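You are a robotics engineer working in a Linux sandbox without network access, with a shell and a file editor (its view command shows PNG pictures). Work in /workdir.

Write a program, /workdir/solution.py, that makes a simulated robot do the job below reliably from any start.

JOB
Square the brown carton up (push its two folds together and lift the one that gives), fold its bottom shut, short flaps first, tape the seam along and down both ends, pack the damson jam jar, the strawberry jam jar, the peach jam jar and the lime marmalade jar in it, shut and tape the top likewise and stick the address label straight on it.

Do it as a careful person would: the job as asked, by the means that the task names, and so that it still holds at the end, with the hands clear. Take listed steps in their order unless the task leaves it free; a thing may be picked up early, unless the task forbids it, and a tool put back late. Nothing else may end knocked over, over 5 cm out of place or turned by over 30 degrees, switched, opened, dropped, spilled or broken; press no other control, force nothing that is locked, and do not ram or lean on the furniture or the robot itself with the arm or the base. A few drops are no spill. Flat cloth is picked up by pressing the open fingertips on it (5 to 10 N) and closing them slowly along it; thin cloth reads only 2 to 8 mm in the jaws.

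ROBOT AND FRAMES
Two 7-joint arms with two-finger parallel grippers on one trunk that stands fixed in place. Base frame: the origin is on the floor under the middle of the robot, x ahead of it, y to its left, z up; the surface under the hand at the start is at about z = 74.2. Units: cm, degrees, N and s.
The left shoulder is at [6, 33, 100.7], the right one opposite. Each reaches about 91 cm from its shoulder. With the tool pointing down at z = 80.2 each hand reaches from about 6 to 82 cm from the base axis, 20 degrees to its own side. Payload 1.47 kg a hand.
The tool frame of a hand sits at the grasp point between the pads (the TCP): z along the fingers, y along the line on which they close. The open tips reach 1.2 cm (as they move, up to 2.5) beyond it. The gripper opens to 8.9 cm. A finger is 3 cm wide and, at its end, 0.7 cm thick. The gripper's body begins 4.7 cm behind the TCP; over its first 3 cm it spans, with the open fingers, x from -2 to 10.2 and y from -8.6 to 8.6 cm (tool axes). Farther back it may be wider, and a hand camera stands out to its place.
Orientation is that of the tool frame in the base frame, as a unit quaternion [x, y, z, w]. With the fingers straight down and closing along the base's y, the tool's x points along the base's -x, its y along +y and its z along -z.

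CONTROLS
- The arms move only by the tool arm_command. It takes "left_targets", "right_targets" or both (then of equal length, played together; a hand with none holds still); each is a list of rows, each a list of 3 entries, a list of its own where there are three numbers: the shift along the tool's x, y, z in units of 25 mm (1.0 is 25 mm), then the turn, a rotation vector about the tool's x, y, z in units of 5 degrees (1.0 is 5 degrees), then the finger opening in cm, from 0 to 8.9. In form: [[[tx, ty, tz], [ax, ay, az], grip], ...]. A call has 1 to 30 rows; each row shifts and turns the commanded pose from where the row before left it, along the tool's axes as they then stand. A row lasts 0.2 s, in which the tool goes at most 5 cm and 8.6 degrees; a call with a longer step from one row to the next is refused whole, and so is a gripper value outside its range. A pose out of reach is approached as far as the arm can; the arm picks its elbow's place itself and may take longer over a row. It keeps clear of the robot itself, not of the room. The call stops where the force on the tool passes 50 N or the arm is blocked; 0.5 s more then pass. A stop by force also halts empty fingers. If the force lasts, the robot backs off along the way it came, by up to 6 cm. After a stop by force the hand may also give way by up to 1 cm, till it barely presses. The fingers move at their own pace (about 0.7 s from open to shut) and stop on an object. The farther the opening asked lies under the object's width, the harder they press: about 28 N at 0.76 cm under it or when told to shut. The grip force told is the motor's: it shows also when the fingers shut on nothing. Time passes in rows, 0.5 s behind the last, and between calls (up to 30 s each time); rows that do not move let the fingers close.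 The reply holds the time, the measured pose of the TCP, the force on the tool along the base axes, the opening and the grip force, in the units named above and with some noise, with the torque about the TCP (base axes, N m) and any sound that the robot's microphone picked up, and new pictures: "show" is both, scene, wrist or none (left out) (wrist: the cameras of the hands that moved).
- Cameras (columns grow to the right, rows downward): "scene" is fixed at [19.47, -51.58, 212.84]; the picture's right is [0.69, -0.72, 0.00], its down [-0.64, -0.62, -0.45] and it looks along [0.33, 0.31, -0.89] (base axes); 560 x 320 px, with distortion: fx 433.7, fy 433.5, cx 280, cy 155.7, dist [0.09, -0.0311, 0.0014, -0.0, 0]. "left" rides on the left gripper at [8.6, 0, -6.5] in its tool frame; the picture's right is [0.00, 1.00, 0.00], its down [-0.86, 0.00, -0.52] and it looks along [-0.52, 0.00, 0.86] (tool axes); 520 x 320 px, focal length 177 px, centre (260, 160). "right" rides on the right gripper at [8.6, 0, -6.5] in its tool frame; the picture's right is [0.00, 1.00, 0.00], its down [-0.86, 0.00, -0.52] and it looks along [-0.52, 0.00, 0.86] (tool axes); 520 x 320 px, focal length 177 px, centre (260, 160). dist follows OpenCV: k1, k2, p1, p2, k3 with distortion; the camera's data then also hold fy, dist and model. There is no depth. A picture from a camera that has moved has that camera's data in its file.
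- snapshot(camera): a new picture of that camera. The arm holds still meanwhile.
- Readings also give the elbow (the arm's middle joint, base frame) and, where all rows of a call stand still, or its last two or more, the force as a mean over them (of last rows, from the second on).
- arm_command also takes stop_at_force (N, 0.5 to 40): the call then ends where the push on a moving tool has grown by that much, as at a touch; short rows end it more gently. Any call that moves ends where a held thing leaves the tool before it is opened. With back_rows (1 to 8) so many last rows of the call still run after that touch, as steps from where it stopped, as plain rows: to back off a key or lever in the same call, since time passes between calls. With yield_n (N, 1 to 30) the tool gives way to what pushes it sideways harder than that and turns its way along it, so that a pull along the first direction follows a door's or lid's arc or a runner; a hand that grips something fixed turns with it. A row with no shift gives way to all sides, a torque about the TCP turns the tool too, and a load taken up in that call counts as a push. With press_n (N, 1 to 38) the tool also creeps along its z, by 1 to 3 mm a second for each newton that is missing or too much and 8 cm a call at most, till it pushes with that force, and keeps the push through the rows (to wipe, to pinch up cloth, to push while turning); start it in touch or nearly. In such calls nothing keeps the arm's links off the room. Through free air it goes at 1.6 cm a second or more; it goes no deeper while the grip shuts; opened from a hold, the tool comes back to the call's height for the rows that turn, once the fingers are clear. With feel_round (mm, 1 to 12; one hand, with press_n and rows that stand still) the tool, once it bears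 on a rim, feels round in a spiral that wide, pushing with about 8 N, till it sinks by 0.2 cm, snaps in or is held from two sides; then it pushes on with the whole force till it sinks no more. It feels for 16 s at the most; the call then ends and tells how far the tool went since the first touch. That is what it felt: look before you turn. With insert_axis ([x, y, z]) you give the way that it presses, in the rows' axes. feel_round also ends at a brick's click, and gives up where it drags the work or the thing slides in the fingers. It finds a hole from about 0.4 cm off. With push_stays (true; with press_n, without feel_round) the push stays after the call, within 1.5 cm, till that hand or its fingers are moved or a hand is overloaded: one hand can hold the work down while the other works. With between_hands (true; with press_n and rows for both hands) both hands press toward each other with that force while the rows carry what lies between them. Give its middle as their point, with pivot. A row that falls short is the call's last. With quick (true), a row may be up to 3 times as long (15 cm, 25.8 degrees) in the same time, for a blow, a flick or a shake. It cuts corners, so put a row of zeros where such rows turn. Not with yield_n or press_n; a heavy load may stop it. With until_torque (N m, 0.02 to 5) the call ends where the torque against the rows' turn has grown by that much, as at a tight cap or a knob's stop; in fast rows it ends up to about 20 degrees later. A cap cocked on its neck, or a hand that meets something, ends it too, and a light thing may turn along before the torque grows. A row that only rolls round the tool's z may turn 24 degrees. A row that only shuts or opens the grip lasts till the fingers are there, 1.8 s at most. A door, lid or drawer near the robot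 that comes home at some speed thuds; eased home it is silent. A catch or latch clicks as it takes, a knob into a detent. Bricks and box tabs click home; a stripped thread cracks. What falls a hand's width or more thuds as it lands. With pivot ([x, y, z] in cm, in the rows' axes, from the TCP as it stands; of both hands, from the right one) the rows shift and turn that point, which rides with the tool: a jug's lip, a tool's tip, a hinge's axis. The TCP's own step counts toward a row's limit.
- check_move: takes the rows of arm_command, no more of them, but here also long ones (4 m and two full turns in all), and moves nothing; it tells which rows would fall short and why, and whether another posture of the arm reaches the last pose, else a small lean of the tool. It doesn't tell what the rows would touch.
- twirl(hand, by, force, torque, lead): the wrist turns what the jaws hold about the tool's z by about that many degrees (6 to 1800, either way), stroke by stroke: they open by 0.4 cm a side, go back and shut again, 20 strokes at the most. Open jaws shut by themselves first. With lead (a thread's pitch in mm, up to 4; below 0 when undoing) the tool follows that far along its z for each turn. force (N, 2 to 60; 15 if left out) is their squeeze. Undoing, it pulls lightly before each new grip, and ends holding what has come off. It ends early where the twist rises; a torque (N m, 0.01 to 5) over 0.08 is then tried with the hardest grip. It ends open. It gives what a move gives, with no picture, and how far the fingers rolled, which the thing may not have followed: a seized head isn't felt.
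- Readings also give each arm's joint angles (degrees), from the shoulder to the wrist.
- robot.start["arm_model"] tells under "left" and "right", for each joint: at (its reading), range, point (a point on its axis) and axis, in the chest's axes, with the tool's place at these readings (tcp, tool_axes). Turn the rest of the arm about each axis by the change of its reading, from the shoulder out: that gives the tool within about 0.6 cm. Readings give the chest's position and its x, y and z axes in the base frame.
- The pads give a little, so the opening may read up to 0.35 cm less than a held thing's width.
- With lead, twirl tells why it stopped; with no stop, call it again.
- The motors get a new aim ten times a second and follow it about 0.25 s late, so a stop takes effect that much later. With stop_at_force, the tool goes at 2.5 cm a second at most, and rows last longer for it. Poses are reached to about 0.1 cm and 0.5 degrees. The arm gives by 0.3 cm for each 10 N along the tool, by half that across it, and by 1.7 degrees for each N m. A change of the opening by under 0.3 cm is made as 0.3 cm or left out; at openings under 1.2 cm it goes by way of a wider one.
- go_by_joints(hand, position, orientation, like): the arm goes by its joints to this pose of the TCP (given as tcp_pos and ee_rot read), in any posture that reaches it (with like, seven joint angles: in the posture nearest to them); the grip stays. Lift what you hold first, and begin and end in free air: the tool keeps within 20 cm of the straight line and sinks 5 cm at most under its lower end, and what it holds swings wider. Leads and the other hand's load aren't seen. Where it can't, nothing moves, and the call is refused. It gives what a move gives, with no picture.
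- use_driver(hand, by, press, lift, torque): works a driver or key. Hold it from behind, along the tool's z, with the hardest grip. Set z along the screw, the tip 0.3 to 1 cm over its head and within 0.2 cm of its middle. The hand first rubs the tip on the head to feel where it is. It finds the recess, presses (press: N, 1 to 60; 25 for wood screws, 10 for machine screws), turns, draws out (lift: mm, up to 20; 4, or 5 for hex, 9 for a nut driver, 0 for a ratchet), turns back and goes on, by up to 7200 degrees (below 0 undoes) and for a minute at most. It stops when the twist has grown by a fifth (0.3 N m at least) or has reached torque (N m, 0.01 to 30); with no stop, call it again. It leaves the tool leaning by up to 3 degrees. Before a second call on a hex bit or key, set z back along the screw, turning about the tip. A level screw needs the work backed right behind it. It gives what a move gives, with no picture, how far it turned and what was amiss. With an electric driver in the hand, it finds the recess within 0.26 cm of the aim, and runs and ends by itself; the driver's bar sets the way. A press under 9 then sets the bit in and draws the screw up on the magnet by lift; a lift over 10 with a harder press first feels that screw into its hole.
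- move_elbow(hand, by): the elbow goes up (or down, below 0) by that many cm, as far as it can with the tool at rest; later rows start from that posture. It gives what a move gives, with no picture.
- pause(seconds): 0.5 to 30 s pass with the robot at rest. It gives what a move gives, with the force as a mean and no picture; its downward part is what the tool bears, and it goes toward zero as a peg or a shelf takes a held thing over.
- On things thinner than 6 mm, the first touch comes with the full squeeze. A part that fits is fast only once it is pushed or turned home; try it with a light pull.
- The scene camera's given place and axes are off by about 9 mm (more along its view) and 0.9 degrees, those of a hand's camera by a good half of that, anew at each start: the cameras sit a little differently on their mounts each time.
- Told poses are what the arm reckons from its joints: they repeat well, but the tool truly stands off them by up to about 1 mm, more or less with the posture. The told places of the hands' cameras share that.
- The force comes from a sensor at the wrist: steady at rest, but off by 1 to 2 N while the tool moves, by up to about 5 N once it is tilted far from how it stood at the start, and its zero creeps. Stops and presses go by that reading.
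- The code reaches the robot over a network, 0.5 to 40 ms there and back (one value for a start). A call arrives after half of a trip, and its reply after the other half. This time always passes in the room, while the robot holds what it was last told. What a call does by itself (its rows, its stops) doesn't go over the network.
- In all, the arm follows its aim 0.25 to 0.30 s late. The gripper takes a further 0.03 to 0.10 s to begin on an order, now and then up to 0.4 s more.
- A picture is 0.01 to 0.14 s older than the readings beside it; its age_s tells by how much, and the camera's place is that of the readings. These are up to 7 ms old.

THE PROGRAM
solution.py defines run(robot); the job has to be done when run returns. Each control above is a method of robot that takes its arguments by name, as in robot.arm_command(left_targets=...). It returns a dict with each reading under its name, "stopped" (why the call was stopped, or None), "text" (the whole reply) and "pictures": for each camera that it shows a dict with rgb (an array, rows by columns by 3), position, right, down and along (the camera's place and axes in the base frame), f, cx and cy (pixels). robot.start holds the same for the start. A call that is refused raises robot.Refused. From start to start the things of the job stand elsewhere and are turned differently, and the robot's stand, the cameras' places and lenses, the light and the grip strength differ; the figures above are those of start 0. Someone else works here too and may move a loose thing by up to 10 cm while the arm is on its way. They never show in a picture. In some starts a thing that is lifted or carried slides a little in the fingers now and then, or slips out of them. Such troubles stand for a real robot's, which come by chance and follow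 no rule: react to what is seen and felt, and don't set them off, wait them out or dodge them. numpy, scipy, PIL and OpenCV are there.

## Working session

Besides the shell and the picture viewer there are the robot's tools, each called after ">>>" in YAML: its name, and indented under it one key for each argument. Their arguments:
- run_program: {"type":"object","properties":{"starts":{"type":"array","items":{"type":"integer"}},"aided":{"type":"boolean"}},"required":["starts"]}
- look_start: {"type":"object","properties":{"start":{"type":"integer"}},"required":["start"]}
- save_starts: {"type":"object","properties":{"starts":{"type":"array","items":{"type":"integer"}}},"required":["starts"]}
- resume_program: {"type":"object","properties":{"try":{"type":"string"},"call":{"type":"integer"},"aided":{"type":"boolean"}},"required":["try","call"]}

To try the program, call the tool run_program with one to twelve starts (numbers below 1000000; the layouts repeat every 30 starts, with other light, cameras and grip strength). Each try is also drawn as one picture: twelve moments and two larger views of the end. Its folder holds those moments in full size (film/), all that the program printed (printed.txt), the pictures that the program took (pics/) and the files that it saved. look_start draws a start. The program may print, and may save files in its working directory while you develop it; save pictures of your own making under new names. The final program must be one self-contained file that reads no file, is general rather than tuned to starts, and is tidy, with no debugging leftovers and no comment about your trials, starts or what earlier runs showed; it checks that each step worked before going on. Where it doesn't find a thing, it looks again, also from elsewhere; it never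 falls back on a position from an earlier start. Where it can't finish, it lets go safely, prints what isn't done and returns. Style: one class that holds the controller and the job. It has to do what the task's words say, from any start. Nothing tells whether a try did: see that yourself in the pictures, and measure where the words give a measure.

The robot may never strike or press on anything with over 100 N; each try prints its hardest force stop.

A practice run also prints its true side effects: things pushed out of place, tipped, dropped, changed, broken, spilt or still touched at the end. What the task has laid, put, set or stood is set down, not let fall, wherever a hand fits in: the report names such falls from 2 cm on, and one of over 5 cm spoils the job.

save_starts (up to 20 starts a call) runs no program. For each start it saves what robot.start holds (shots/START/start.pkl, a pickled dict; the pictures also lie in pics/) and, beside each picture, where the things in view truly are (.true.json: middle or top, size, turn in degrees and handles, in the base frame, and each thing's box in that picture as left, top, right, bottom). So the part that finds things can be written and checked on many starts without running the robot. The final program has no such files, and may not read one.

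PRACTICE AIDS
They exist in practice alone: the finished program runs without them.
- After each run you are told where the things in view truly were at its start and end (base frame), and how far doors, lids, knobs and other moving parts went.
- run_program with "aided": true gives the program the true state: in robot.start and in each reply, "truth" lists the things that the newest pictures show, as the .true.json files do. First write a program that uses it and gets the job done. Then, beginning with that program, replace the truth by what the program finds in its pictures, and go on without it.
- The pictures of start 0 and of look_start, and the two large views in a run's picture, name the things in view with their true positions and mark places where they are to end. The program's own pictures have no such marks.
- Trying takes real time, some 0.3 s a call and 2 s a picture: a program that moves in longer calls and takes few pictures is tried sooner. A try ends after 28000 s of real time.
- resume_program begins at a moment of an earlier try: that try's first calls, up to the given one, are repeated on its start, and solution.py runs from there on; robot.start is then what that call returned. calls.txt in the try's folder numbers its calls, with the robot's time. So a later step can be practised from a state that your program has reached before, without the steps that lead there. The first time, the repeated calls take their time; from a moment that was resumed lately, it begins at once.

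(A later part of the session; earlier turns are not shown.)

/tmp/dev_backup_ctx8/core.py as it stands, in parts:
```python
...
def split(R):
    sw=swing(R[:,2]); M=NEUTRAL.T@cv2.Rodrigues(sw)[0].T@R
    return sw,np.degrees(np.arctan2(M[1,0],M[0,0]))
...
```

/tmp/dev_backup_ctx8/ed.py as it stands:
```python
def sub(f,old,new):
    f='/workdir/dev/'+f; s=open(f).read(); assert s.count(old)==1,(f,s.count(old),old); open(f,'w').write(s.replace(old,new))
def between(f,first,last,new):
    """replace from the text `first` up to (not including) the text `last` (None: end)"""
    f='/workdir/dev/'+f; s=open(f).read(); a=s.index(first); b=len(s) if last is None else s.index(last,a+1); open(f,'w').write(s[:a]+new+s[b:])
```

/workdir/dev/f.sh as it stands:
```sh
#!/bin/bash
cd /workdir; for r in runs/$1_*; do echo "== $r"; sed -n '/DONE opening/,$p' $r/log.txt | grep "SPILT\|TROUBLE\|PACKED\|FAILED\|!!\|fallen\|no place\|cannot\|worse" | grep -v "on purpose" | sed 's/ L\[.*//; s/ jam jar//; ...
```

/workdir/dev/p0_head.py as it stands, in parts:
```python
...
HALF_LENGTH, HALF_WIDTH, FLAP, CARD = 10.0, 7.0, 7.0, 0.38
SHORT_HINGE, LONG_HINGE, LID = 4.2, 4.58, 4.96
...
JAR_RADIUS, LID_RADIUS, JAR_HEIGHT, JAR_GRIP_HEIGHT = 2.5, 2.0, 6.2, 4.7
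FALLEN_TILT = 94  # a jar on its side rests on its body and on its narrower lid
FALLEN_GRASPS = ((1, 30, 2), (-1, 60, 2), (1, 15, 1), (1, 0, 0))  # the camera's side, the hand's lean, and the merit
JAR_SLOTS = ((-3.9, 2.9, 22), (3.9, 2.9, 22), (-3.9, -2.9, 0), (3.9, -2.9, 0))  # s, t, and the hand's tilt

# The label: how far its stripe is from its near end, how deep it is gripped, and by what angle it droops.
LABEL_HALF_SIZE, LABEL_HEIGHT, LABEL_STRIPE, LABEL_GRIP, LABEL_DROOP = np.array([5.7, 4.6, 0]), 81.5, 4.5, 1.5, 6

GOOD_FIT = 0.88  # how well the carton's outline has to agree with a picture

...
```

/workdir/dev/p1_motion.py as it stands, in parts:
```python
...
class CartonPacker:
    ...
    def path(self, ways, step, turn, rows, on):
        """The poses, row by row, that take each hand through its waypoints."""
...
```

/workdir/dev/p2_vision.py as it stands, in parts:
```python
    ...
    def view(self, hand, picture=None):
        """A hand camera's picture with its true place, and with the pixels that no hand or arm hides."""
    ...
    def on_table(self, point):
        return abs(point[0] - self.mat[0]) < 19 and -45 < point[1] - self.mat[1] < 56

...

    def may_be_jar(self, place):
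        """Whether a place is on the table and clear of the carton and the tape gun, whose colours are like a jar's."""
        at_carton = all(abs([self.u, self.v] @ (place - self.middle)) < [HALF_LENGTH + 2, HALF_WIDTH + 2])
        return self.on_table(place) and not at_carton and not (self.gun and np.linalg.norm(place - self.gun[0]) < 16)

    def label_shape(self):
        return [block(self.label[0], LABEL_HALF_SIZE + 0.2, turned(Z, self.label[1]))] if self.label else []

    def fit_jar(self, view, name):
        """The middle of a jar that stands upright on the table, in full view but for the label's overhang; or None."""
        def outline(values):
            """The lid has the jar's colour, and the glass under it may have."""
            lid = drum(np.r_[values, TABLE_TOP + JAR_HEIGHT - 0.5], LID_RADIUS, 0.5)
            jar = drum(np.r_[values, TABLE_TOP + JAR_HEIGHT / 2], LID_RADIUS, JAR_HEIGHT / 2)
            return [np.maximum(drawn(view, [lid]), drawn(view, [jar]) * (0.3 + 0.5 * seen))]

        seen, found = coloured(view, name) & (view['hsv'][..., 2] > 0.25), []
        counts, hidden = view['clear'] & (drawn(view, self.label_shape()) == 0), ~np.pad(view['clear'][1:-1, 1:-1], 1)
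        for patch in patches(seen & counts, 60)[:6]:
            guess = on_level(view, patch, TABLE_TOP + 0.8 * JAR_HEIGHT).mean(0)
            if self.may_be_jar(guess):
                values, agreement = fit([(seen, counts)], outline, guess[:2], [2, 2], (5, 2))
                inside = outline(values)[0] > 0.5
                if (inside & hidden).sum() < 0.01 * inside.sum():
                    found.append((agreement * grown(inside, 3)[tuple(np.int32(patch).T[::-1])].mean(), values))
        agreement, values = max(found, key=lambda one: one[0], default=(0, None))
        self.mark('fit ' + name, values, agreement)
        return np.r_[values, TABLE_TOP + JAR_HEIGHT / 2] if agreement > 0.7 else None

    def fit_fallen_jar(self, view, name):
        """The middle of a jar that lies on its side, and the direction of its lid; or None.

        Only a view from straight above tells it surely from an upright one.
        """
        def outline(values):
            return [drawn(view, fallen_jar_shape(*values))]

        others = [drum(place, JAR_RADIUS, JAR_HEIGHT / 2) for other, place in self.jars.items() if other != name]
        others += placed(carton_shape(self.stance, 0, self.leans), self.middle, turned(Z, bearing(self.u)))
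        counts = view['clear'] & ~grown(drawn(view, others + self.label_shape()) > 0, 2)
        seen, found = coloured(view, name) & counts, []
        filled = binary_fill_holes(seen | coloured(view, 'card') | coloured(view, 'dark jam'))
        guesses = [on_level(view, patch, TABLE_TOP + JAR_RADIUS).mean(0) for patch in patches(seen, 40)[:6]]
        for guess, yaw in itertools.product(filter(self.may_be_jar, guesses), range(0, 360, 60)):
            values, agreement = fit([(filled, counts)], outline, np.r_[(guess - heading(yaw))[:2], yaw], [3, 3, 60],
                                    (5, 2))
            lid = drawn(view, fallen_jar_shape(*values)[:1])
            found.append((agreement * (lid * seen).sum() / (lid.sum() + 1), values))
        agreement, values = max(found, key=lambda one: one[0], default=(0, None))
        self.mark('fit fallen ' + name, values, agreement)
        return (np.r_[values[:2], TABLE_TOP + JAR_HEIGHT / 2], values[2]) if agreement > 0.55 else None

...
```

View /workdir/v/a.png

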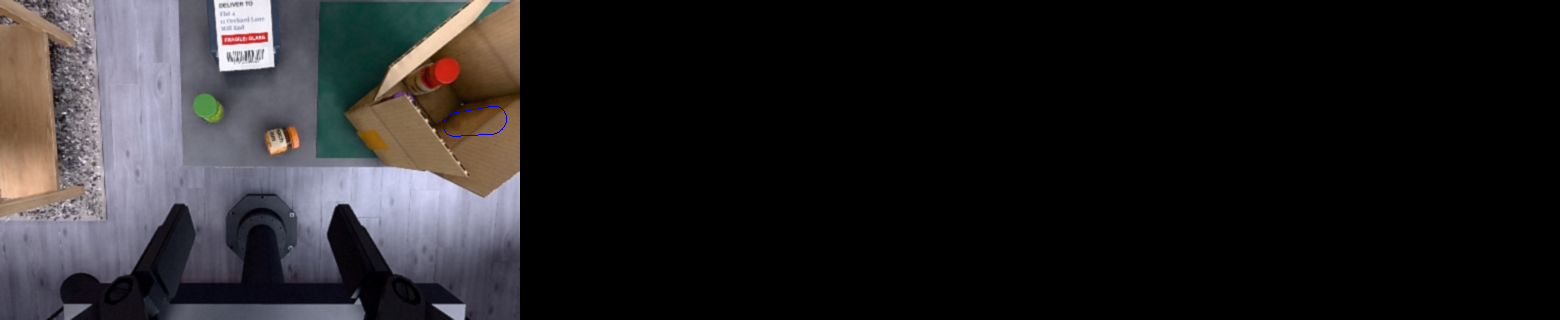

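```bash
cd /workdir && python3 - <<'E'
exec(open('/workdir/dev/ed.py').read())
between('p2_vision.py','    def may_be_jar','    def label_shape','''    def may_be_jar(self, view, place):
        """Whether a place is on the table, and neither at the tape gun nor at or behind the carton."""
        sight = abs((np.linspace(place, view['place'], 40) - self.middle) @ np.column_stack([self.u, self.v, Z]))
        at_carton = (all(sight[0, :2] < [HALF_LENGTH + 2, HALF_WIDTH + 2])
                     or (sight < [HALF_LENGTH, HALF_WIDTH, LONG_HINGE + FLAP]).all(1).any())
        return self.on_table(place) and not at_carton and not (self.gun and np.linalg.norm(place - self.gun[0]) < 16)

''')
sub('p2_vision.py',"if self.may_be_jar(guess):","if self.may_be_jar(view, guess):")
sub('p2_vision.py',"""        for guess, yaw in itertools.product(filter(self.may_be_jar, guesses), range(0, 360, 60)):
""","""        for guess, yaw in itertools.product([one for one in guesses if self.may_be_jar(view, one)], range(0, 360, 60)):
""")
E
python3 dev/fpbench.py 111 113 116 117; sed -n '/def make_way/,$p' dev/p5_jars.py
```

```text
698 found 517
    def make_way(self, hand, pose):
        """Move the left hand aside, if it is the right one that is to go to a pose near it."""
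        if hand == 'right' and pose[0][1] + 30 > self.pose('left')[0][1]:
            self.shift('left', (pose[0][1] + 31 - self.pose('left')[0][1]) * Y)

    def lift_jar(self, hand, name, pose, axis):
        """Go the last way to a pose, grip the jar whose lid is toward `axis`, and lift it over the others."""
        place = self.jars.pop(name)
        self.need(self.move(**{hand: pose}, stop_at_force=6), f'the fingers came down on the {name}')
        self.tried_grasps = []
        self.need(3.5 < self.grip(hand, 0) < 5.5, f'the fingers missed the {name}')
        self.mark('jar gripped')
        self.held, self.taken_at = (hand, name), pose
        self.held_tilt = bearing([-axis @ pose[1][:, 2], axis @ pose[1][:, 0]])
        self.lifted.add(name)
        if self.under_label(place):
            self.shift(hand, 0.3 * Z - 3.5 * heading(self.label[1]), step=1)
        self.shift(hand, 9.5 * Z, step=3)

    def take_jar(self, hand, name, tilts, overlap=0.8):
        """Pick up a standing jar by its top. Tells whether the jar was within reach."""
        for _ in range(5):
            grasp = self.jar_grasp(hand, name, self.jars[name], tilts, overlap)
            if grasp is None:
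                return False
            pose, fingers = grasp[1], grasp[1][1][:, 2]
            self.tried_grasps.append(pose[1])
            self.make_way(hand, pose)
            self.rise(hand, 99)
            self.move(**{hand: [self.raised(hand, moved(pose, -10 * fingers), 99), moved(pose, -10 * fingers)]})
            off = self.sight_jar(hand, name)
            if np.linalg.norm(off) < 1.5:
                break
            self.tried_grasps.pop()
        pose = moved(pose, off)
        self.move(**{hand: [moved(pose, -10 * fingers), moved(pose, -4.5 * fingers)]})
        self.lift_jar(hand, name, pose, Z)
        return True

    def take_fallen_jar(self, name, place, yaw):
        """Pick up a lying jar across its body.

        The wrist leans toward the lid, so that the jar can be stood up; with the camera on that side it can't lean far.
        """
        found, lid = [], heading(yaw)
        for hand, (camera, lean, ease) in itertools.product(HANDS, FALLEN_GRASPS):
            pose = place + 0.8 * lid + 0.3 * Z, leaning(lid, lean, camera * lid), 6.6
            twist = abs((bearing(camera * lid) - bearing(place - SHOULDER[hand]) + 180) % 360 - 180)
            spare = min(reach_left_over(hand, moved(pose, height * Z)) for height in (0, 12))
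            room = min(self.room_for(moved(pose, height * Z), name) for height in (0, 4, 8))
            if twist < 135 and spare > 2.5 and room > -2:
                failed = sum(np.trace(pose[1].T @ axes) > 2.98 for axes in self.tried_grasps)
                found.append((2 * min(room, 0.8) + ease - twist / 200 - 2 * failed, hand, pose))
        self.need(found, f'the {name} lies where no hand gets at it')
        _, hand, pose = max(found, key=lambda one: one[0])
        self.mark('fallen grasp', hand, turn_vector(pose[1] @ DOWN), *[np.round(f[0], 1) for f in found])
        self.tried_grasps.append(pose[1])
        self.make_way(hand, pose)
        self.move(**{hand: [self.raised(hand, pose, 99), moved(pose, 12 * Z), moved(pose, 5.5 * Z)]})
        self.lift_jar(hand, name, pose, turned(Z, yaw) @ turned(Y, FALLEN_TILT) @ Z)
        self.rise(hand, 99)

    def recover_jar(self, name):
        """Look whether a jar is in the carton or on the table, and pick it up if it has fallen over."""
        self.look_into_carton()
        if name in self.packed or self.held:
            return
        self.rest('right')
        self.find_jars([name], fallen_too=True)
        hand = 'left' if self.jars[name][1] > 0 else 'right'
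        view = self.look(hand, self.jars.pop(name), 27 * Z)
        self.rest(hand)
        fallen = self.fit_fallen_jar(view, name)
        if fallen:
            self.jars[name] = fallen[0]
            self.take_fallen_jar(name, *fallen)
        else:
            self.note_jars(view)

    def set_jar_down(self, hand, pose, way_in):
        """Lower the jar along a direction till it stands, let it go, and draw the hand out the same way.

        A jar that has slid in the fingers lands early; a second touch tells that from a mere jolt.
        """
        for _ in range(2):
            landed = not self.move(**{hand: (pose[0] + 1.5 * way_in, pose[1])}, stop_at_force=4)
            early = self.pose(hand)[0][2] - pose[0][2]
            self.mark('jar down')
            if early < 1:
                break
        self.need(landed and early < 4, 'a jar did not get down to its place')
        self.held = None
        self.grip(hand, self.opening(hand) + 1.2)
        self.shift(hand, -9 * way_in, step=2)

    def hand_on(self, name, tilt):
        """Stand the jar that a hand holds where the right hand can take it at a tilt."""
        found, hand = [], self.held[0]
        for x, y in itertools.product(range(-12, 4, 3), range(13, 42, 3)):
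            place = self.mat + [x, y, JAR_HEIGHT / 2]
            if all(np.linalg.norm(place - there) > 7.5 for there in self.jars.values()):
                put = self.jar_grasp(hand, name, place, [np.clip(self.held_tilt, -22, 68)])
                take = put and self.jar_grasp('right', name, place, [tilt])
                if take:
                    on_edge = abs(y - MAT_HALF_SIZE[1]) < 2.6
                    found.append((min(put[0], take[0]) + 0.02 * x - 2 * on_edge, put[1], place))
        self.need(found, f'there is no free place for the {name} that both hands reach')
        _, pose, place = max(found, key=lambda one: one[0])
        self.make_way(hand, pose)
        self.move(**{hand: self.raised(hand, pose[:2], self.pose(hand)[0][2])}, step=3.5, turn=6)
        self.move(**{hand: moved(pose[:2], 4.5 * Z)})
        self.set_jar_down(hand, pose, -Z)
        self.jars[name] = place
        self.rest(hand)

    def pack_jar(self, name):
        """Stand a jar at a free place in the carton. The hand leans inward so that its links pass the short flap."""
        def room(slot):
            return min([6] + [np.linalg.norm(slot[:2] - other) for other in self.packed.values()])

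        if name in self.packed:
            return
        s, t, tilt = max(np.array(JAR_SLOTS), key=room)
        for overlap in (0.8, 2):
            if not self.held:
                self.find_jars([name])
                if not self.take_jar('right', name, [tilt], overlap):
                    self.rest('right')
                    self.take_jar('left', name, (0, 20, 35, 48), overlap)
        if self.held and (self.carries('left') or abs(self.held_tilt - tilt) > 5):
            self.hand_on(name, tilt)
            self.take_jar('right', name, [tilt])
        self.jars.pop(name, None)
        self.need(self.held, f'the {name} is out of reach')
        lean = turned(self.v, -12 * np.sign(s))
        pose = self.at(s, t, JAR_GRIP_HEIGHT + 0.2 - SHORT_HINGE), lean @ leaning(-self.v, tilt, self.v)
        way_in = -lean @ Z
        lifted = self.raised('right', self.pose('right'), 99)
        self.move(right=[lifted, (pose[0] - 19 * way_in, pose[1])], step=3.5, turn=6)
        self.mark('over carton')
        self.set_jar_down('right', pose, way_in)
        self.shift('right', 10 * Z)
        self.rest('left')
        self.look_into_carton()
        if name not in self.packed:
            self.need(self.search_table([name]), f'the {name} still stands on the table')
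            self.packed[name] = np.array([s, t])
```

```bash
cd /workdir; ls -d runs/09[0-9]_*/log.txt runs/1*/log.txt | wc -l; grep -h "TROUBLE" runs/09[0-9]_*/log.txt runs/1*/log.txt | sed 's/^[0-9]* TROUBLE //; s/ L\[.*//; s/damson jam\|strawberry jam\|peach jam\|lime marmalade/X/' | sort | uniq -c | sort -rn; grep -l "Stopped" runs/09[0-9]_*/printed.txt runs/1*/printed.txt | while read f; do echo "$f: $(grep Stopped $f | cut -c1-110)"; done
```

```text
88
     36 the tape gun hangs askew in the fingers
     35 spilt on purpose
     17 the fingers missed the X jar
     10 the X jar slipped out of the fingers
      9 the X jar is out of reach
      8 the tape gun slipped out of the fingers
      7 the carton is not to be seen as it should stand
      4 the fingers came down on the X jar
      4 a hand could not reach its place
runs/090_start257/printed.txt: Stopped because the lime marmalade jar is out of reach. Not done: packing the lime marmalade jar, shutting and
runs/090_start262/printed.txt: Stopped because the tape gun hangs askew in the fingers. Not done: shutting and taping its bottom, turning it 
runs/091_start257/printed.txt: Stopped because the lime marmalade jar is out of reach. Not done: packing the lime marmalade jar.
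runs/095_start292/printed.txt: Stopped because the carton is not to be seen as it should stand. Not done: shutting and taping its bottom, tur
runs/097_start311/printed.txt: Stopped because the peach jam jar is not where it was. Not done: packing the peach jam jar, packing the lime m
runs/097_start321/printed.txt: Stopped because a jar did not get down to its place. Not done: packing the lime marmalade jar, shutting and ta
runs/114_start348/printed.txt: Stopped because the fingers missed the peach jam jar. Not done: packing the peach jam jar, packing the lime ma
```

```bash
cd /workdir && cat dev/p4_tape.py
```

```text
    # ---------------------------------------------------------------- taping

    def holding_gun(self, s, h, tilt):
        """The right hand's pose with the roller at s along the seam, h above the lid, and the handle tilted ahead."""
        axes = tool_axes(self.v, sin(tilt) * self.u - cos(tilt) * Z) @ self.gun_axes.T
        return self.at(s, 0, LID + h) - axes @ self.roller, axes, 0.0

    def on_gun(self, lift, opening, lean=None):
        middle, yaw = self.gun
        axes = turned(Z, yaw) @ DOWN @ turned(Y, self.gun_lean if lean is None else lean)
        return middle + turned(Z, yaw) @ GUN_GRIP + lift * Z, axes, opening

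    def over_gun(self):
        """The gun hanging nose down above its place."""
        return self.on_gun(22, 0)[0] - 2 * X, leaning(-X, 10, X), 0.0

    def take_gun(self):
        """Grip the gun by its handle and lift it. Where it has fallen close to something, the hand stands steeper."""
        def spare(lean):
            return min(self.room_for(self.on_gun(0, 6.5, lean), 'tape gun'),
                       reach_left_over('right', self.on_gun(8, 6.5, lean)), 1.5)

        self.gun_lean = max((GUN_LEAN, 28, 14, 0), key=spare)
        self.go('right', self.over_gun(), ELBOW_FOR_TAPING)
        for _ in range(4):
            self.move(right=self.on_gun(8, 6.5))
            before, self.gun = self.gun, self.fit_gun(self.view('right')) or self.gun
            if np.linalg.norm(self.gun[0] - before[0]) < 1.5:
                break
        self.move(right=self.on_gun(4.5, 6.5))
        self.need(self.move(right=self.on_gun(0, 6.5), stop_at_force=12), 'the fingers came down on the tape gun')
        self.mark('at gun')
        self.need(1.7 < self.grip('right', 0) < 2.8, 'the fingers missed the handle of the tape gun')
        self.held, self.gun_home = ('right', 'tape gun'), self.gun_home or self.gun
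        self.move(right=[self.on_gun(5, 0), self.over_gun()])
        self.mark('gun level')

    def gun_aside(self):
        return self.holding_gun(ROLLER_AT_WALL + 8, 12, 35)

    def set_elbow_for_pass(self):
        """Swing the right elbow to the middle of the places from which the pass ends with the joints within range."""
        def ends_well(angles):
            elbow, forearm, bend, wrist = self.angles_after('right', angles, way)[3:]
            return elbow < 162 and 25 < forearm < 75 and bend > -80 and 80 < wrist < 150

        way = self.path({'right': [self.holding_gun(*station) for station in GUN_WAY]}, 3, 6, 1, False)['right']
        now = np.array(self.reading['right_joint angles'])
        good = list(filter(ends_well, (self.angles_after('right', now + [turn, 0, -turn, 0, turn, 0, 0], way[:1] * 3)
                                       for turn in range(-18, 61, 6))))
        self.mark('elbow', now, [angles[2] for angles in good])
        with contextlib.suppress(Refusal):
            self.go_by_joints('right', way[0], good[len(good) // 2] if good else now)

    def bring_gun(self):
        """Get the gun, well held, to the carton's right end."""
        self.put_gun_back()
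        self.find_carton(beside_left=True)
        self.rest('right')
        self.find_gun()
        self.take_gun()
        self.need(self.find_gun_in_hand(), 'the tape gun hangs askew in the fingers')
        self.move(right=[self.gun_aside(), self.holding_gun(*GUN_WAY[0])], turn=6)
        self.set_elbow_for_pass()
        self.need(self.find_gun_in_hand(), 'the tape gun hangs askew in the fingers')

    def put_gun_down(self):
        self.gun = self.gun_home
        self.move(right=self.over_gun(), turn=6)
        self.move(right=[self.on_gun(7, 0), self.on_gun(2.5, 0)])
        self.held = None
        self.move(right=self.on_gun(0, 0), step=0.7, hold=2)
        self.mark('gun down')
        self.grip('right', 6.5)
        self.move(right=[self.on_gun(7, 6.5), self.over_gun()[:2]])
        self.rest('right')

    def put_gun_back(self):
        """Lay the gun where it was taken from, and see that it lies there."""
        for _ in range(3 if self.gun_home else 0):
            if self.held:
                self.put_gun_down()
            self.find_gun()
            if np.linalg.norm(self.gun[0] - self.gun_home[0]) < 2 and cos(self.gun[1] - self.gun_home[1]) > cos(12):
                self.gun_home = None
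                return
            self.take_gun()
        self.need(not self.gun_home, 'the tape gun would not stay in its place')

    def roller_place(self):
        position, axes = self.pose('right')
        place = position + axes @ self.roller - self.at(0, 0, LID)
        return np.array([place @ self.u, place[2]])

    def roll_to(self, place, tilt, side, force, free):
        """Roll the gun to a place (s, h), pressed on card that faces at the angle `side` from u.

        Gives the card's push on the roller, along u and upward.
        """
        face = cos(side) * self.u + sin(side) * Z
        pose = self.holding_gun(*place, tilt)
        across = np.cross(self.v, pose[1] @ self.roller)
        give = ARM_GIVE * face + WRIST_GIVE * across * (across @ face)
        self.move(right=moved(pose, -force * give), step=0.5, turn=3, hold=1, on=True, must=False)
        push = self.force('right') - free
        self.mark('roll %.1f %.1f %d %d' % (*place, tilt, side) + ' f=%.1f,%.1f' % (push @ self.u, push[2]))
        return np.array([push @ self.u, push[2]])

    def roll_along(self, side, stations, force, free):
        """Roll over a flat face of the carton through stations (s or h, tilt). Tells whether the roller bears on it."""
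        face, asked = np.array([cos(side), sin(side)]), force
        for station, tilt in stations:
            for _ in range(4):
                place = np.where(abs(face) > 0.5, self.roller_place(), station)
                push = self.roll_to(place, tilt, side, asked, free) @ face
                if (place - self.roller_place()) @ face < 0.15:
                    asked = np.clip(asked + 0.6 * (force - push), force, 1.6 * force)
                if push > 0.65 * force:
                    break
        return push > 0.4 * force

    def roll_round(self, corner, first, tilts, free):
        """Roll round the edge where the roller's ways along two faces meet, from the face at the angle `first`.

        The push is light and the way widens when it grows, or the roller would lodge in the step under the lid.
        """
        centre, radius = corner - EDGE_RADIUS * np.sign(corner), EDGE_RADIUS
        for side, tilt in zip(np.linspace(first, first + 90, 6), np.linspace(*tilts, 6)):
            for _ in range(5):
                push = np.linalg.norm(self.roll_to(centre + radius * heading(side)[:2], tilt, side, 3, free))
                if push < 6:
                    break
                radius += 0.2

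    def anchor(self):
        """Press the lid with the left fingertips beside the gun's way, as near the carton's middle as they reach."""
        u, v = self.u, self.v
        axes = tool_axes(0.73 * u - 0.46 * v - 0.5 * Z, v + 0.55 * Z)
        poses = [by_tips(self.at(s, 5.8, LID + 0.9), axes) for s in range(0, -7, -1)]
        pose = next((pose for pose in poses if reach_left_over('left', pose) > 7), poses[-1])
        way = [moved(pose, 3 * Z - 5 * u), moved(pose, 1.2 * Z)]
        off_lid = (self.pose('left')[0] + 2.5 * Z - 1.5 * u,)
        if not self.move(left=[off_lid] + way, step=3, hold=2, on=True, must=False):
            self.shift('left', 12 * Z - 14 * u + 10 * v, must=False)
            self.go('left', moved(pose, 20 * Z - 16 * u + 10 * v), LEFT_POSTURE['anchoring'])
            self.move(left=way, step=3, hold=2, must=False)
        self.bear('left', -22 * Z, self.force('left'), travel=3)

    def tape_seam(self):
        """Roll the tape up the right end, along the seam and down the left end, and cut it there.

        Once the tape sticks, the gun is tied to the carton, so the pass goes on to the cut whatever happens.
        """
        u, v, gun, wall = self.u, self.v, self.holding_gun, ROLLER_AT_WALL
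        self.move(right=[gun(wall + 2, -6, 3), gun(wall + 1.3, -6, 3)], step=2, hold=2)
        free = self.force('right')
        self.need(self.roll_along(0, [(-6, 3)] * 2, 6, free), 'the roller does not bear on the carton')
        self.roll_along(0, [(h, 3) for h in (-4.5, -3, -1.5)], 6, free)
        middle = self.roller_place()[0] - wall
        self.roll_round(np.array([middle + wall, ROLLER_RADIUS + 0.2]), 0, (3, 18), free)
        self.roll_along(90, [(s, 18) for s in (9.3, 8, 6.3, 4.4, 2.5)], 9, free)
        self.mark('half way')
        self.anchor()
        self.mark('anchored')
        self.roll_along(90, [(middle + s, 24 - 2.8 * s) for s in (0, -2, -4, -6, -7.5, -8.8)], 8, free)
        self.roll_round(np.array([middle - wall, self.roller_place()[1]]), 90, (48, 54), free)
        self.roll_along(180, [(h, 54) for h in (-0.9, -2.4, -3.9, -5.4)], 6, free)
        self.mark('down near wall')
        self.sounds = ''
        for tilt in (54, 48, 44, 41, 38, 35):
            if 'snap' not in self.sounds:
                self.roll_along(180, [(-6.8, tilt)], 5, free)
        self.mark('tilted')
        self.move(right=gun(middle - wall - 3, -6.8, 42), step=1, hold=2, on=True, must=False)
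        self.mark('off wall')
        self.move(right=[gun(-wall - 3, 4, 42), gun(-wall, 12, 42)], step=2, must=False)
        self.mark('cut')
        away = [(self.pose('left')[0] + by,) for by in (4.5 * Z - 2 * u, 10 * Z - 9 * u + 8 * v)]
        self.move(left=away, on=True, must=False)
        self.shift('right', 4 * Z + 3 * X - 22 * Y, must=False)
        self.rest('left')
        self.go('right', self.gun_aside(), WRIST_ROLLED)

    def is_taped(self):
        """Look whether tape lies along the whole seam and down both ends."""
        def down_end(side):
            return [(side * (HALF_LENGTH + CARD), LID - depth) for depth in (1, 2, 3)]

        if not self.shows_tape(self.find_carton(), [(s, LID) for s in range(-9, 10, 3)]):
            return False
        right = self.look('right', self.at(HALF_LENGTH, 0, 3), 12 * self.u + 14 * Z - 6 * self.v, -self.v)
        self.rest('right')
        left = self.look_from_left_end(self.at(-HALF_LENGTH, 0, 3), 14 * Z - 15 * self.u)
        return self.shows_tape(right, down_end(1)) and self.shows_tape(left, down_end(-1))
```

```bash
cd /workdir; for f in $(grep -l "gun slipped" runs/0[5-9][0-9]_*/log.txt runs/1*/log.txt); do echo "== $f"; grep -n "gun slipped\|gun fit\|at gun\|gun level\|gun in hand" $f | sed 's/ L\[.*//' | grep -B3 -A1 "gun slipped" | cut -d: -f2- | cut -c1-70 | tr '\n' ';'; echo; done
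```

```text
== runs/066_start88/log.txt
123 gun level;124 gun in hand [50.58  0.02  0.47] 0.96;129 gun in hand [48.78  0.31 -0.22] 0.99;197 TROUBLE the tape gun slipped out of the fingers;
== runs/075_start167/log.txt
425 gun level;426 gun in hand [48.87  0.08  0.38] 0.97;430 gun in hand [47.83  0.27 -0.08] 0.99;491 TROUBLE the tape gun slipped out of the fingers;497 gun fit [ 52.3  -62.5   13.42] 0.77;
== runs/076_start178/log.txt
136 at gun;138 gun level;139 gun in hand [47.9   0.22  0.13] 0.98;140 TROUBLE the tape gun slipped out of the fingers;148 gun fit [ 72.1  -51.44 -45.76] 0.88;
== runs/085_start219/log.txt
135 gun level;136 gun in hand [47.44  0.4  -0.24] 0.99;140 gun in hand [48.14  0.34 -0.24] 0.98;199 TROUBLE the tape gun slipped out of the fingers;205 gun fit [ 55.54 -67.74  20.7 ] 0.87;
== runs/088_start240/log.txt
121 gun fit [ 63.   -48.48   5.27] 0.9;125 gun fit [ 62.9  -48.45   5.07] 0.94;127 at gun;129 TROUBLE the tape gun slipped out of the fingers;135 gun fit None 0;--;169 at gun;171 gun level;172 gun in hand [57.7   0.63 -0.67] 0.98;175 TROUBLE the tape gun slipped out of the fingers;181 gun fit [ 61.52 -50.73  -3.53] 0.9;--;212 gun level;213 gun in hand [47.97  0.26  0.22] 0.98;217 gun in hand [50.03  1.07 -0.45] 0.96;280 TROUBLE the tape gun slipped out of the fingers;286 gun fit [ 58.   -51.74  13.51] 0.86;--;566 at gun;568 gun level;569 gun in hand [46.45  0.06  0.2 ] 0.98;570 TROUBLE the tape gun slipped out of the fingers;575 gun fit [ 52.93 -43.62  -8.73] 0.89;
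== runs/095_start293/log.txt
491 gun level;492 gun in hand [43.82 -0.09  0.22] 0.98;496 gun in hand [46.36  0.2  -0.29] 0.99;563 TROUBLE the tape gun slipped out of the fingers;569 gun fit [ 60.6  -50.08 -30.09] 0.89;
== runs/095_start295/log.txt
458 gun fit [ 67.77 -47.13   4.41] 0.86;462 gun fit [ 67.74 -47.43   3.94] 0.88;464 at gun;466 TROUBLE the tape gun slipped out of the fingers;473 gun fit [ 60.04 -52.58   5.53] 0.85;
== runs/096_start300/log.txt
129 gun level;130 gun in hand [42.61 -0.05 -0.02] 0.98;134 gun in hand [42.68  0.04 -0.15] 0.98;193 TROUBLE the tape gun slipped out of the fingers;199 gun fit [ 58.85 -46.04 -32.86] 0.9;
== runs/096_start306/log.txt
128 at gun;130 gun level;131 gun in hand [45.36 -0.23  0.5 ] 0.97;132 TROUBLE the tape gun slipped out of the fingers;137 gun fit [ 49.3  -48.57   2.02] 0.79;
== runs/113_start343/log.txt
476 gun level;477 gun in hand [43.21  0.07 -0.18] 0.99;481 gun in hand [44.78 -0.13  0.08] 0.96;543 TROUBLE the tape gun slipped out of the fingers;549 gun fit [ 60.23 -54.64   6.33] 0.87;
== runs/116_start1003/log.txt
153 gun level;154 gun in hand [42.87 -0.03  0.02] 0.98;158 gun in hand [42.96  0.05 -0.03] 0.99;219 TROUBLE the tape gun slipped out of the fingers;225 gun fit [ 59.36 -53.12  -6.04] 0.83;
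== runs/117_start1007/log.txt
131 gun level;132 gun in hand [44.34  0.01  0.04] 0.99;136 gun in hand [45.93  0.52 -0.14] 0.99;200 TROUBLE the tape gun slipped out of the fingers;206 gun fit [ 61.42 -59.82   1.03] 0.9;
== runs/117_start1008/log.txt
132 gun level;133 gun in hand [44.43  0.03  0.02] 0.99;137 gun in hand [44.23  0.11 -0.2 ] 0.99;197 TROUBLE the tape gun slipped out of the fingers;202 gun fit [ 62.49 -62.46  -4.65] 0.88;
```

```bash
cd /workdir && python3 - <<'E'
exec(open('/workdir/dev/ed.py').read())
between('p0_head.py','FALLEN_TILT =','\n# The label','''JAR_SLOTS = ((-3.9, 2.9, 22), (3.9, 2.9, 22), (-3.9, -2.9, 0), (3.9, -2.9, 0))  # s, t, and the hand's tilt

# A fallen jar: how far it is from upright, and the grasps for it. A grasp has the hand's camera toward the lid (1) or
# toward the base (-1), a lean of the wrist toward the lid, and a merit for how well the jar can then be stood up.
FALLEN_TILT, FALLEN_GRASPS = 94, ((1, 30, 2), (-1, 60, 2), (1, 15, 1), (1, 0, 0))
''')
sub('p5_jars.py','''        """Pick up a lying jar across its body.

        The wrist leans toward the lid, so that the jar can be stood up; with the camera on that side it can't lean far.
        """
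''','''        """Pick up a jar that lies on its side, across its body and so that it can be stood up."""
''')
sub('p5_jars.py','''        """Stand the jar that a hand holds where the right hand can take it at a tilt."""
''','''        """Stand the jar that a hand holds where the right hand can take it at a tilt.

        The hand tilts only as far as it keeps clear of the table; a jar that then leans a little settles on its base.
        """
''')
E
python3 dev/final.py && grep -n '.\{121,\}' solution.py; python3 -m pyflakes solution.py 2>/dev/null; wc -l solution.py; diff dev/final_112.py solution.py | grep -c '^[<>]'; cp solution.py dev/final_118.py
```

```text
1822 lines
1821 solution.py
165
```

>>> run_program:
  starts: [348,321]

```text
start 348: the program ran to its end; ended at 1147 s after 599 calls; force stops 0; side effects: none; picture: runs/118_start348/film.png
truly, at the start (base frame, cm): damson jam jar middle [52.7, 1.9, 77.1], turned -3.0 degrees; brown carton inside top [62.9, -24.8, 81.5], turned -105.0 degrees; strawberry jam jar middle [60.8, -6.2, 77.1], turned 46.0 degrees; peach jam jar middle [53.0, -6.3, 77.1], turned 178.0 degrees; lime marmalade jar middle [59.8, 11.0, 77.1], turned 147.0 degrees; address label middle [71.2, 3.8, 81.5], turned -86.0 degrees; brown carton front bottom flap middle [58.9, -23.7, 74.4], turned to 0.0 degrees (shut 90.0, open 0.0); brown carton left bottom flap middle [60.0, -20.9, 75.0], turned to 0.0 degrees (shut 90.0, open 0.0); brown carton back bottom flap middle [55.1, -37.2, 75.3], turned to 0.0 degrees (shut 90.0, open 0.0); brown carton left wall middle [67.5, -22.9, 75.0], turned to 2.0 degrees (shut 90.0, open 0.0); brown carton back wall middle [63.0, -39.3, 75.3], turned to 178.0 degrees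 (shut 90.0, open 0.0); brown carton right bottom flap middle [54.7, -40.2, 74.6], turned to -0.0 degrees (shut 90.0, open 0.0); brown carton left top flap middle [75.0, -25.0, 75.0], turned to 0.0 degrees (shut 90.0, open 0.0); brown carton front top flap middle [74.5, -28.0, 74.4], turned to 0.0 degrees (shut 90.0, open 0.0); brown carton back top flap middle [70.8, -41.5, 75.3], turned to 0.0 degrees (shut 90.0, open 0.0); label feeder middle [73.8, 4.0, 77.7], turned -86.0 degrees
truly, at the end (base frame, cm): brown carton middle [65.9, -20.5, 78.9], turned -47.0 degrees; address label middle [60.6, -25.6, 83.7], turned -137.0 degrees; brown carton back top flap middle [58.2, -28.1, 83.5], turned to 90.0 degrees (shut 90.0, open 0.0); brown carton left top flap middle [56.3, -20.7, 83.1], turned to 89.7 degrees (shut 90.0, open 0.0); brown carton back wall middle [55.6, -30.6, 78.9], turned to 91.0 degrees (shut 90.0, open 0.0); brown carton right top flap middle [65.3, -30.4, 83.1], turned to 89.7 degrees (shut 90.0, open 0.0); brown carton front top flap middle [63.3, -23.0, 83.5], turned to 90.0 degrees (shut 90.0, open 0.0); brown carton left wall middle [53.8, -18.1, 78.9], turned to 89.0 degrees (shut 90.0, open 0.0)
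truly, parts that move: brown carton front bottom flap turns from 90 (shut) to 0 (open) degrees: 0 at the start, -0.3 to 90.3 on the way, 90 at the end; brown carton left bottom flap turns from 90 (shut) to 0 (open) degrees: 0 at the start, 0 to 102.8 on the way, 89.7 at the end; brown carton back bottom flap turns from 90 (shut) to 0 (open) degrees: 0 at the start, 0 to 90.3 on the way, 90 at the end; brown carton left wall turns from 90 (shut) to 0 (open) degrees: 2 at the start, 2 to 135 on the way, 89 at the end; brown carton back wall turns from 90 (shut) to 0 (open) degrees: 178 at the start, 45 to 178 on the way, 91 at the end; brown carton right bottom flap turns from 90 (shut) to 0 (open) degrees: -0 at the start, -0 to 107.6 on the way, 89.7 at the end; brown carton left top flap turns from 90 (shut) to 0 (open) degrees: 0 at the start, -3.6 to 90 on the way, 89.7 at the end; brown carton front top flap turns from 90 (shut) to 0 (open) degrees: 0 at the start, -62.5 to 90.3 on the way, 90 at the end

start 321: the program ran to its end; ended at 1280 s after 685 calls; force stops 0; side effects: none; picture: runs/118_start321/film.png
truly, at the start (base frame, cm): brown carton middle [60.9, -10.0, 74.4], turned -96.0 degrees; damson jam jar middle [60.5, 24.8, 77.1], turned 36.0 degrees; brown carton inside top [57.0, -9.6, 81.5], turned -96.0 degrees; strawberry jam jar middle [53.1, 12.2, 77.1], turned -3.0 degrees; peach jam jar middle [73.3, 24.4, 77.1], turned -159.0 degrees; lime marmalade jar middle [60.8, 7.7, 77.1], turned -64.0 degrees; address label middle [74.9, 11.9, 81.5], turned -92.0 degrees; brown carton back bottom flap middle [51.3, -23.1, 75.3], turned to 0.0 degrees (shut 90.0, open 0.0); brown carton front bottom flap middle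 [52.8, -9.1, 74.4], turned to 0.0 degrees (shut 90.0, open 0.0); brown carton left bottom flap middle [53.5, -6.2, 75.0], turned to 0.0 degrees (shut 90.0, open 0.0); brown carton back wall middle [59.4, -23.9, 75.3], turned to 178.0 degrees (shut 90.0, open 0.0); brown carton left wall middle [61.2, -7.0, 75.0], turned to 2.0 degrees (shut 90.0, open 0.0); brown carton back top flap middle [67.5, -24.8, 75.3], turned to 0.0 degrees (shut 90.0, open 0.0); brown carton left top flap middle [68.9, -7.8, 75.0], turned to 0.0 degrees (shut 90.0, open 0.0); brown carton front top flap middle [69.0, -10.9, 74.4], turned to 0.0 degrees (shut 90.0, open 0.0); label feeder middle [77.5, 11.8, 77.7], turned -92.0 degrees
truly, at the end (base frame, cm): brown carton middle [64.8, -12.0, 78.9], turned -37.0 degrees; address label middle [60.2, -17.7, 83.7], turned -127.0 degrees; brown carton back top flap middle [58.4, -20.7, 83.5], turned to 90.0 degrees (shut 90.0, open 0.0); brown carton back wall middle [56.2, -23.5, 78.9], turned to 90.5 degrees (shut 90.0, open 0.0); brown carton left top flap middle [55.3, -13.8, 83.1], turned to 89.7 degrees (shut 90.0, open 0.0); brown carton right top flap middle [65.7, -21.8, 83.1], turned to 89.7 degrees (shut 90.0, open 0.0); brown carton front top flap middle [62.7, -14.9, 83.5], turned to 90.0 degrees (shut 90.0, open 0.0); brown carton left wall middle [52.4, -11.6, 78.9], turned to 89.5 degrees (shut 90.0, open 0.0)
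truly, parts that move: brown carton back bottom flap turns from 90 (shut) to 0 (open) degrees: 0 at the start, 0 to 90.4 on the way, 90 at the end; brown carton front bottom flap turns from 90 (shut) to 0 (open) degrees: 0 at the start, -0.2 to 90.3 on the way, 90 at the end; brown carton left bottom flap turns from 90 (shut) to 0 (open) degrees: 0 at the start, 0 to 103.4 on the way, 89.7 at the end; brown carton back wall turns from 90 (shut) to 0 (open) degrees: 178 at the start, 45.5 to 178 on the way, 90.5 at the end; brown carton left wall turns from 90 (shut) to 0 (open) degrees: 2 at the start, 2 to 134.5 on the way, 89.5 at the end; brown carton back top flap turns from 90 (shut) to 0 (open) degrees: 0 at the start, -60.5 to 90.3 on the way, 90 at the end; brown carton left top flap turns from 90 (shut) to 0 (open) degrees: 0 at the start, -3 to 90 on the way, 89.7 at the end; brown carton front top flap turns from 90 (shut) to 0 (open) degrees: 0 at the start, -62.6 to 90.3 on the way, 90 at the end
```

```bash
cd /workdir; cat runs/118_*/printed.txt | head; cat > dev/packpics.py <<'E'
# packpics.py RUN : the pictures taken between the first and last look into the carton, small
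import glob,sys,os,numpy as np,cv2
a,b=int(sys.argv[2]),int(sys.argv[3])
fs=[f for f in sorted(glob.glob('/workdir/runs/%s/pics/*.png'%sys.argv[1]),key=lambda f:int(os.path.basename(f).split('_')[0])) if a<=int(os.path.basename(f).split('_')[0])<=b and 'scene' not in f][:24]
ims=[]
for f in fs:
    im=cv2.resize(cv2.imread(f),(260,160),interpolation=cv2.INTER_AREA); cv2.putText(im,os.path.basename(f)[:-4],(2,14),0,0.5,(0,255,255),1); ims.append(im)
ims+=[0*ims[0]]*(-len(ims)%6)
cv2.imwrite(sys.argv[4],np.vstack([np.hstack(ims[k:k+6]) for k in range(0,len(ims),6)]))
E
python3 dev/packpics.py 118_start348 355 440 v/a1.png;  python3 dev/packpics.py 118_start321 345 480 v/a2.png; python3 -c "
import cv2,numpy as np
cv2.imwrite('/workdir/v/a.png',np.vstack([cv2.imread('/workdir/v/a1.png'),cv2.imread('/workdir/v/a2.png')]))"
```

```text
(no output)
```

View /workdir/v/a.png

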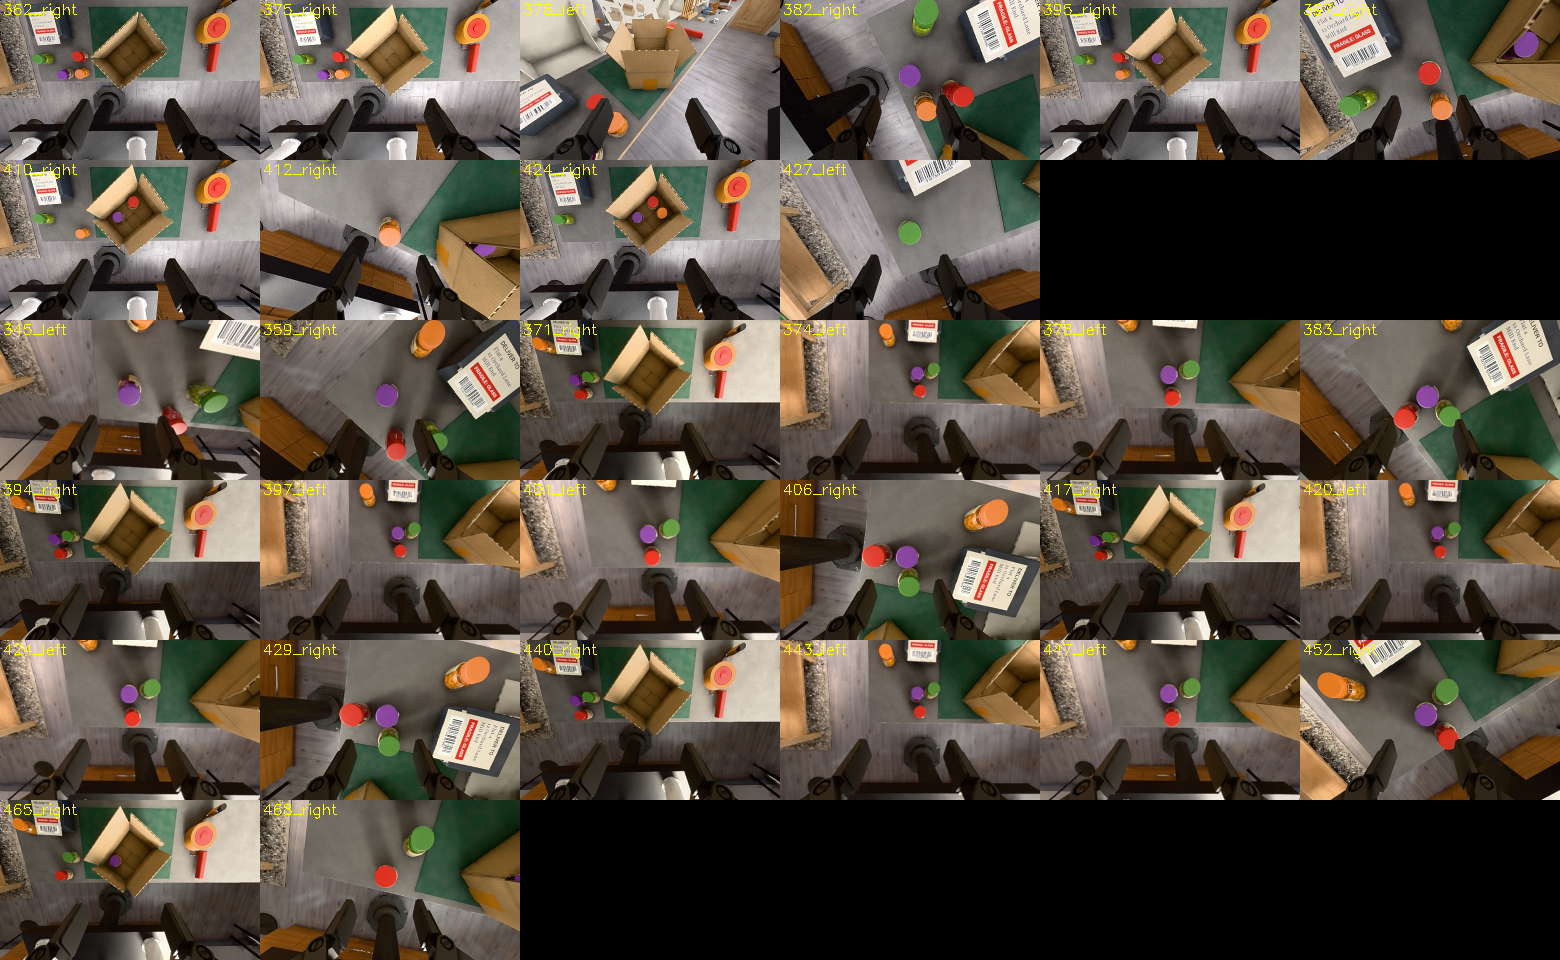

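```bash
cd /workdir && sed -n '359,368p;383,391p;406,414p;429,437p;452,458p' runs/118_start321/calls.txt | cut -c1-220; python3 - <<'E'
import cv2,numpy as np,glob
ims=[cv2.imread(glob.glob('/workdir/runs/118_start321/pics/%d_*.png'%n)[0]) for n in (359,378,383,406,429,452)]
cv2.imwrite('/workdir/v/a.png',np.vstack([np.hstack(ims[:3]),np.hstack(ims[3:])]))
E
```

```text
359 655.1 s arm_command
360 655.1 s snapshot
361 656.6 s arm_command
362 658.3 s arm_command
363 659.1 s arm_command
364 660.8 s go_by_joints
365 662.4 s arm_command
366 663.3 s arm_command
367 664.5 s arm_command
368 667.2 s go_by_joints
383 690.9 s arm_command
384 692.7 s arm_command
385 694.3 s arm_command
386 695.4 s go_by_joints
387 696.9 s arm_command
388 697.9 s arm_command
389 698.8 s arm_command
390 701.5 s go_by_joints
391 703.1 s arm_command
406 725.6 s arm_command
407 727.5 s arm_command
408 728.9 s arm_command
409 734.6 s arm_command
410 742.9 s arm_command
411 743.9 s arm_command
412 745.4 s arm_command
413 746.6 s arm_command
414 747.7 s go_by_joints
429 778.2 s go_by_joints
430 780.5 s arm_command
431 780.5 s snapshot
432 783.9 s go_by_joints
433 787.7 s arm_command
434 787.7 s snapshot
435 790.3 s arm_command
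436 792.6 s arm_command
437 794.3 s arm_command
452 822.8 s arm_command
453 826.0 s arm_command
454 834.5 s arm_command
455 835.4 s arm_command
456 837.0 s arm_command
457 838.1 s arm_command
458 839.8 s go_by_joints
```

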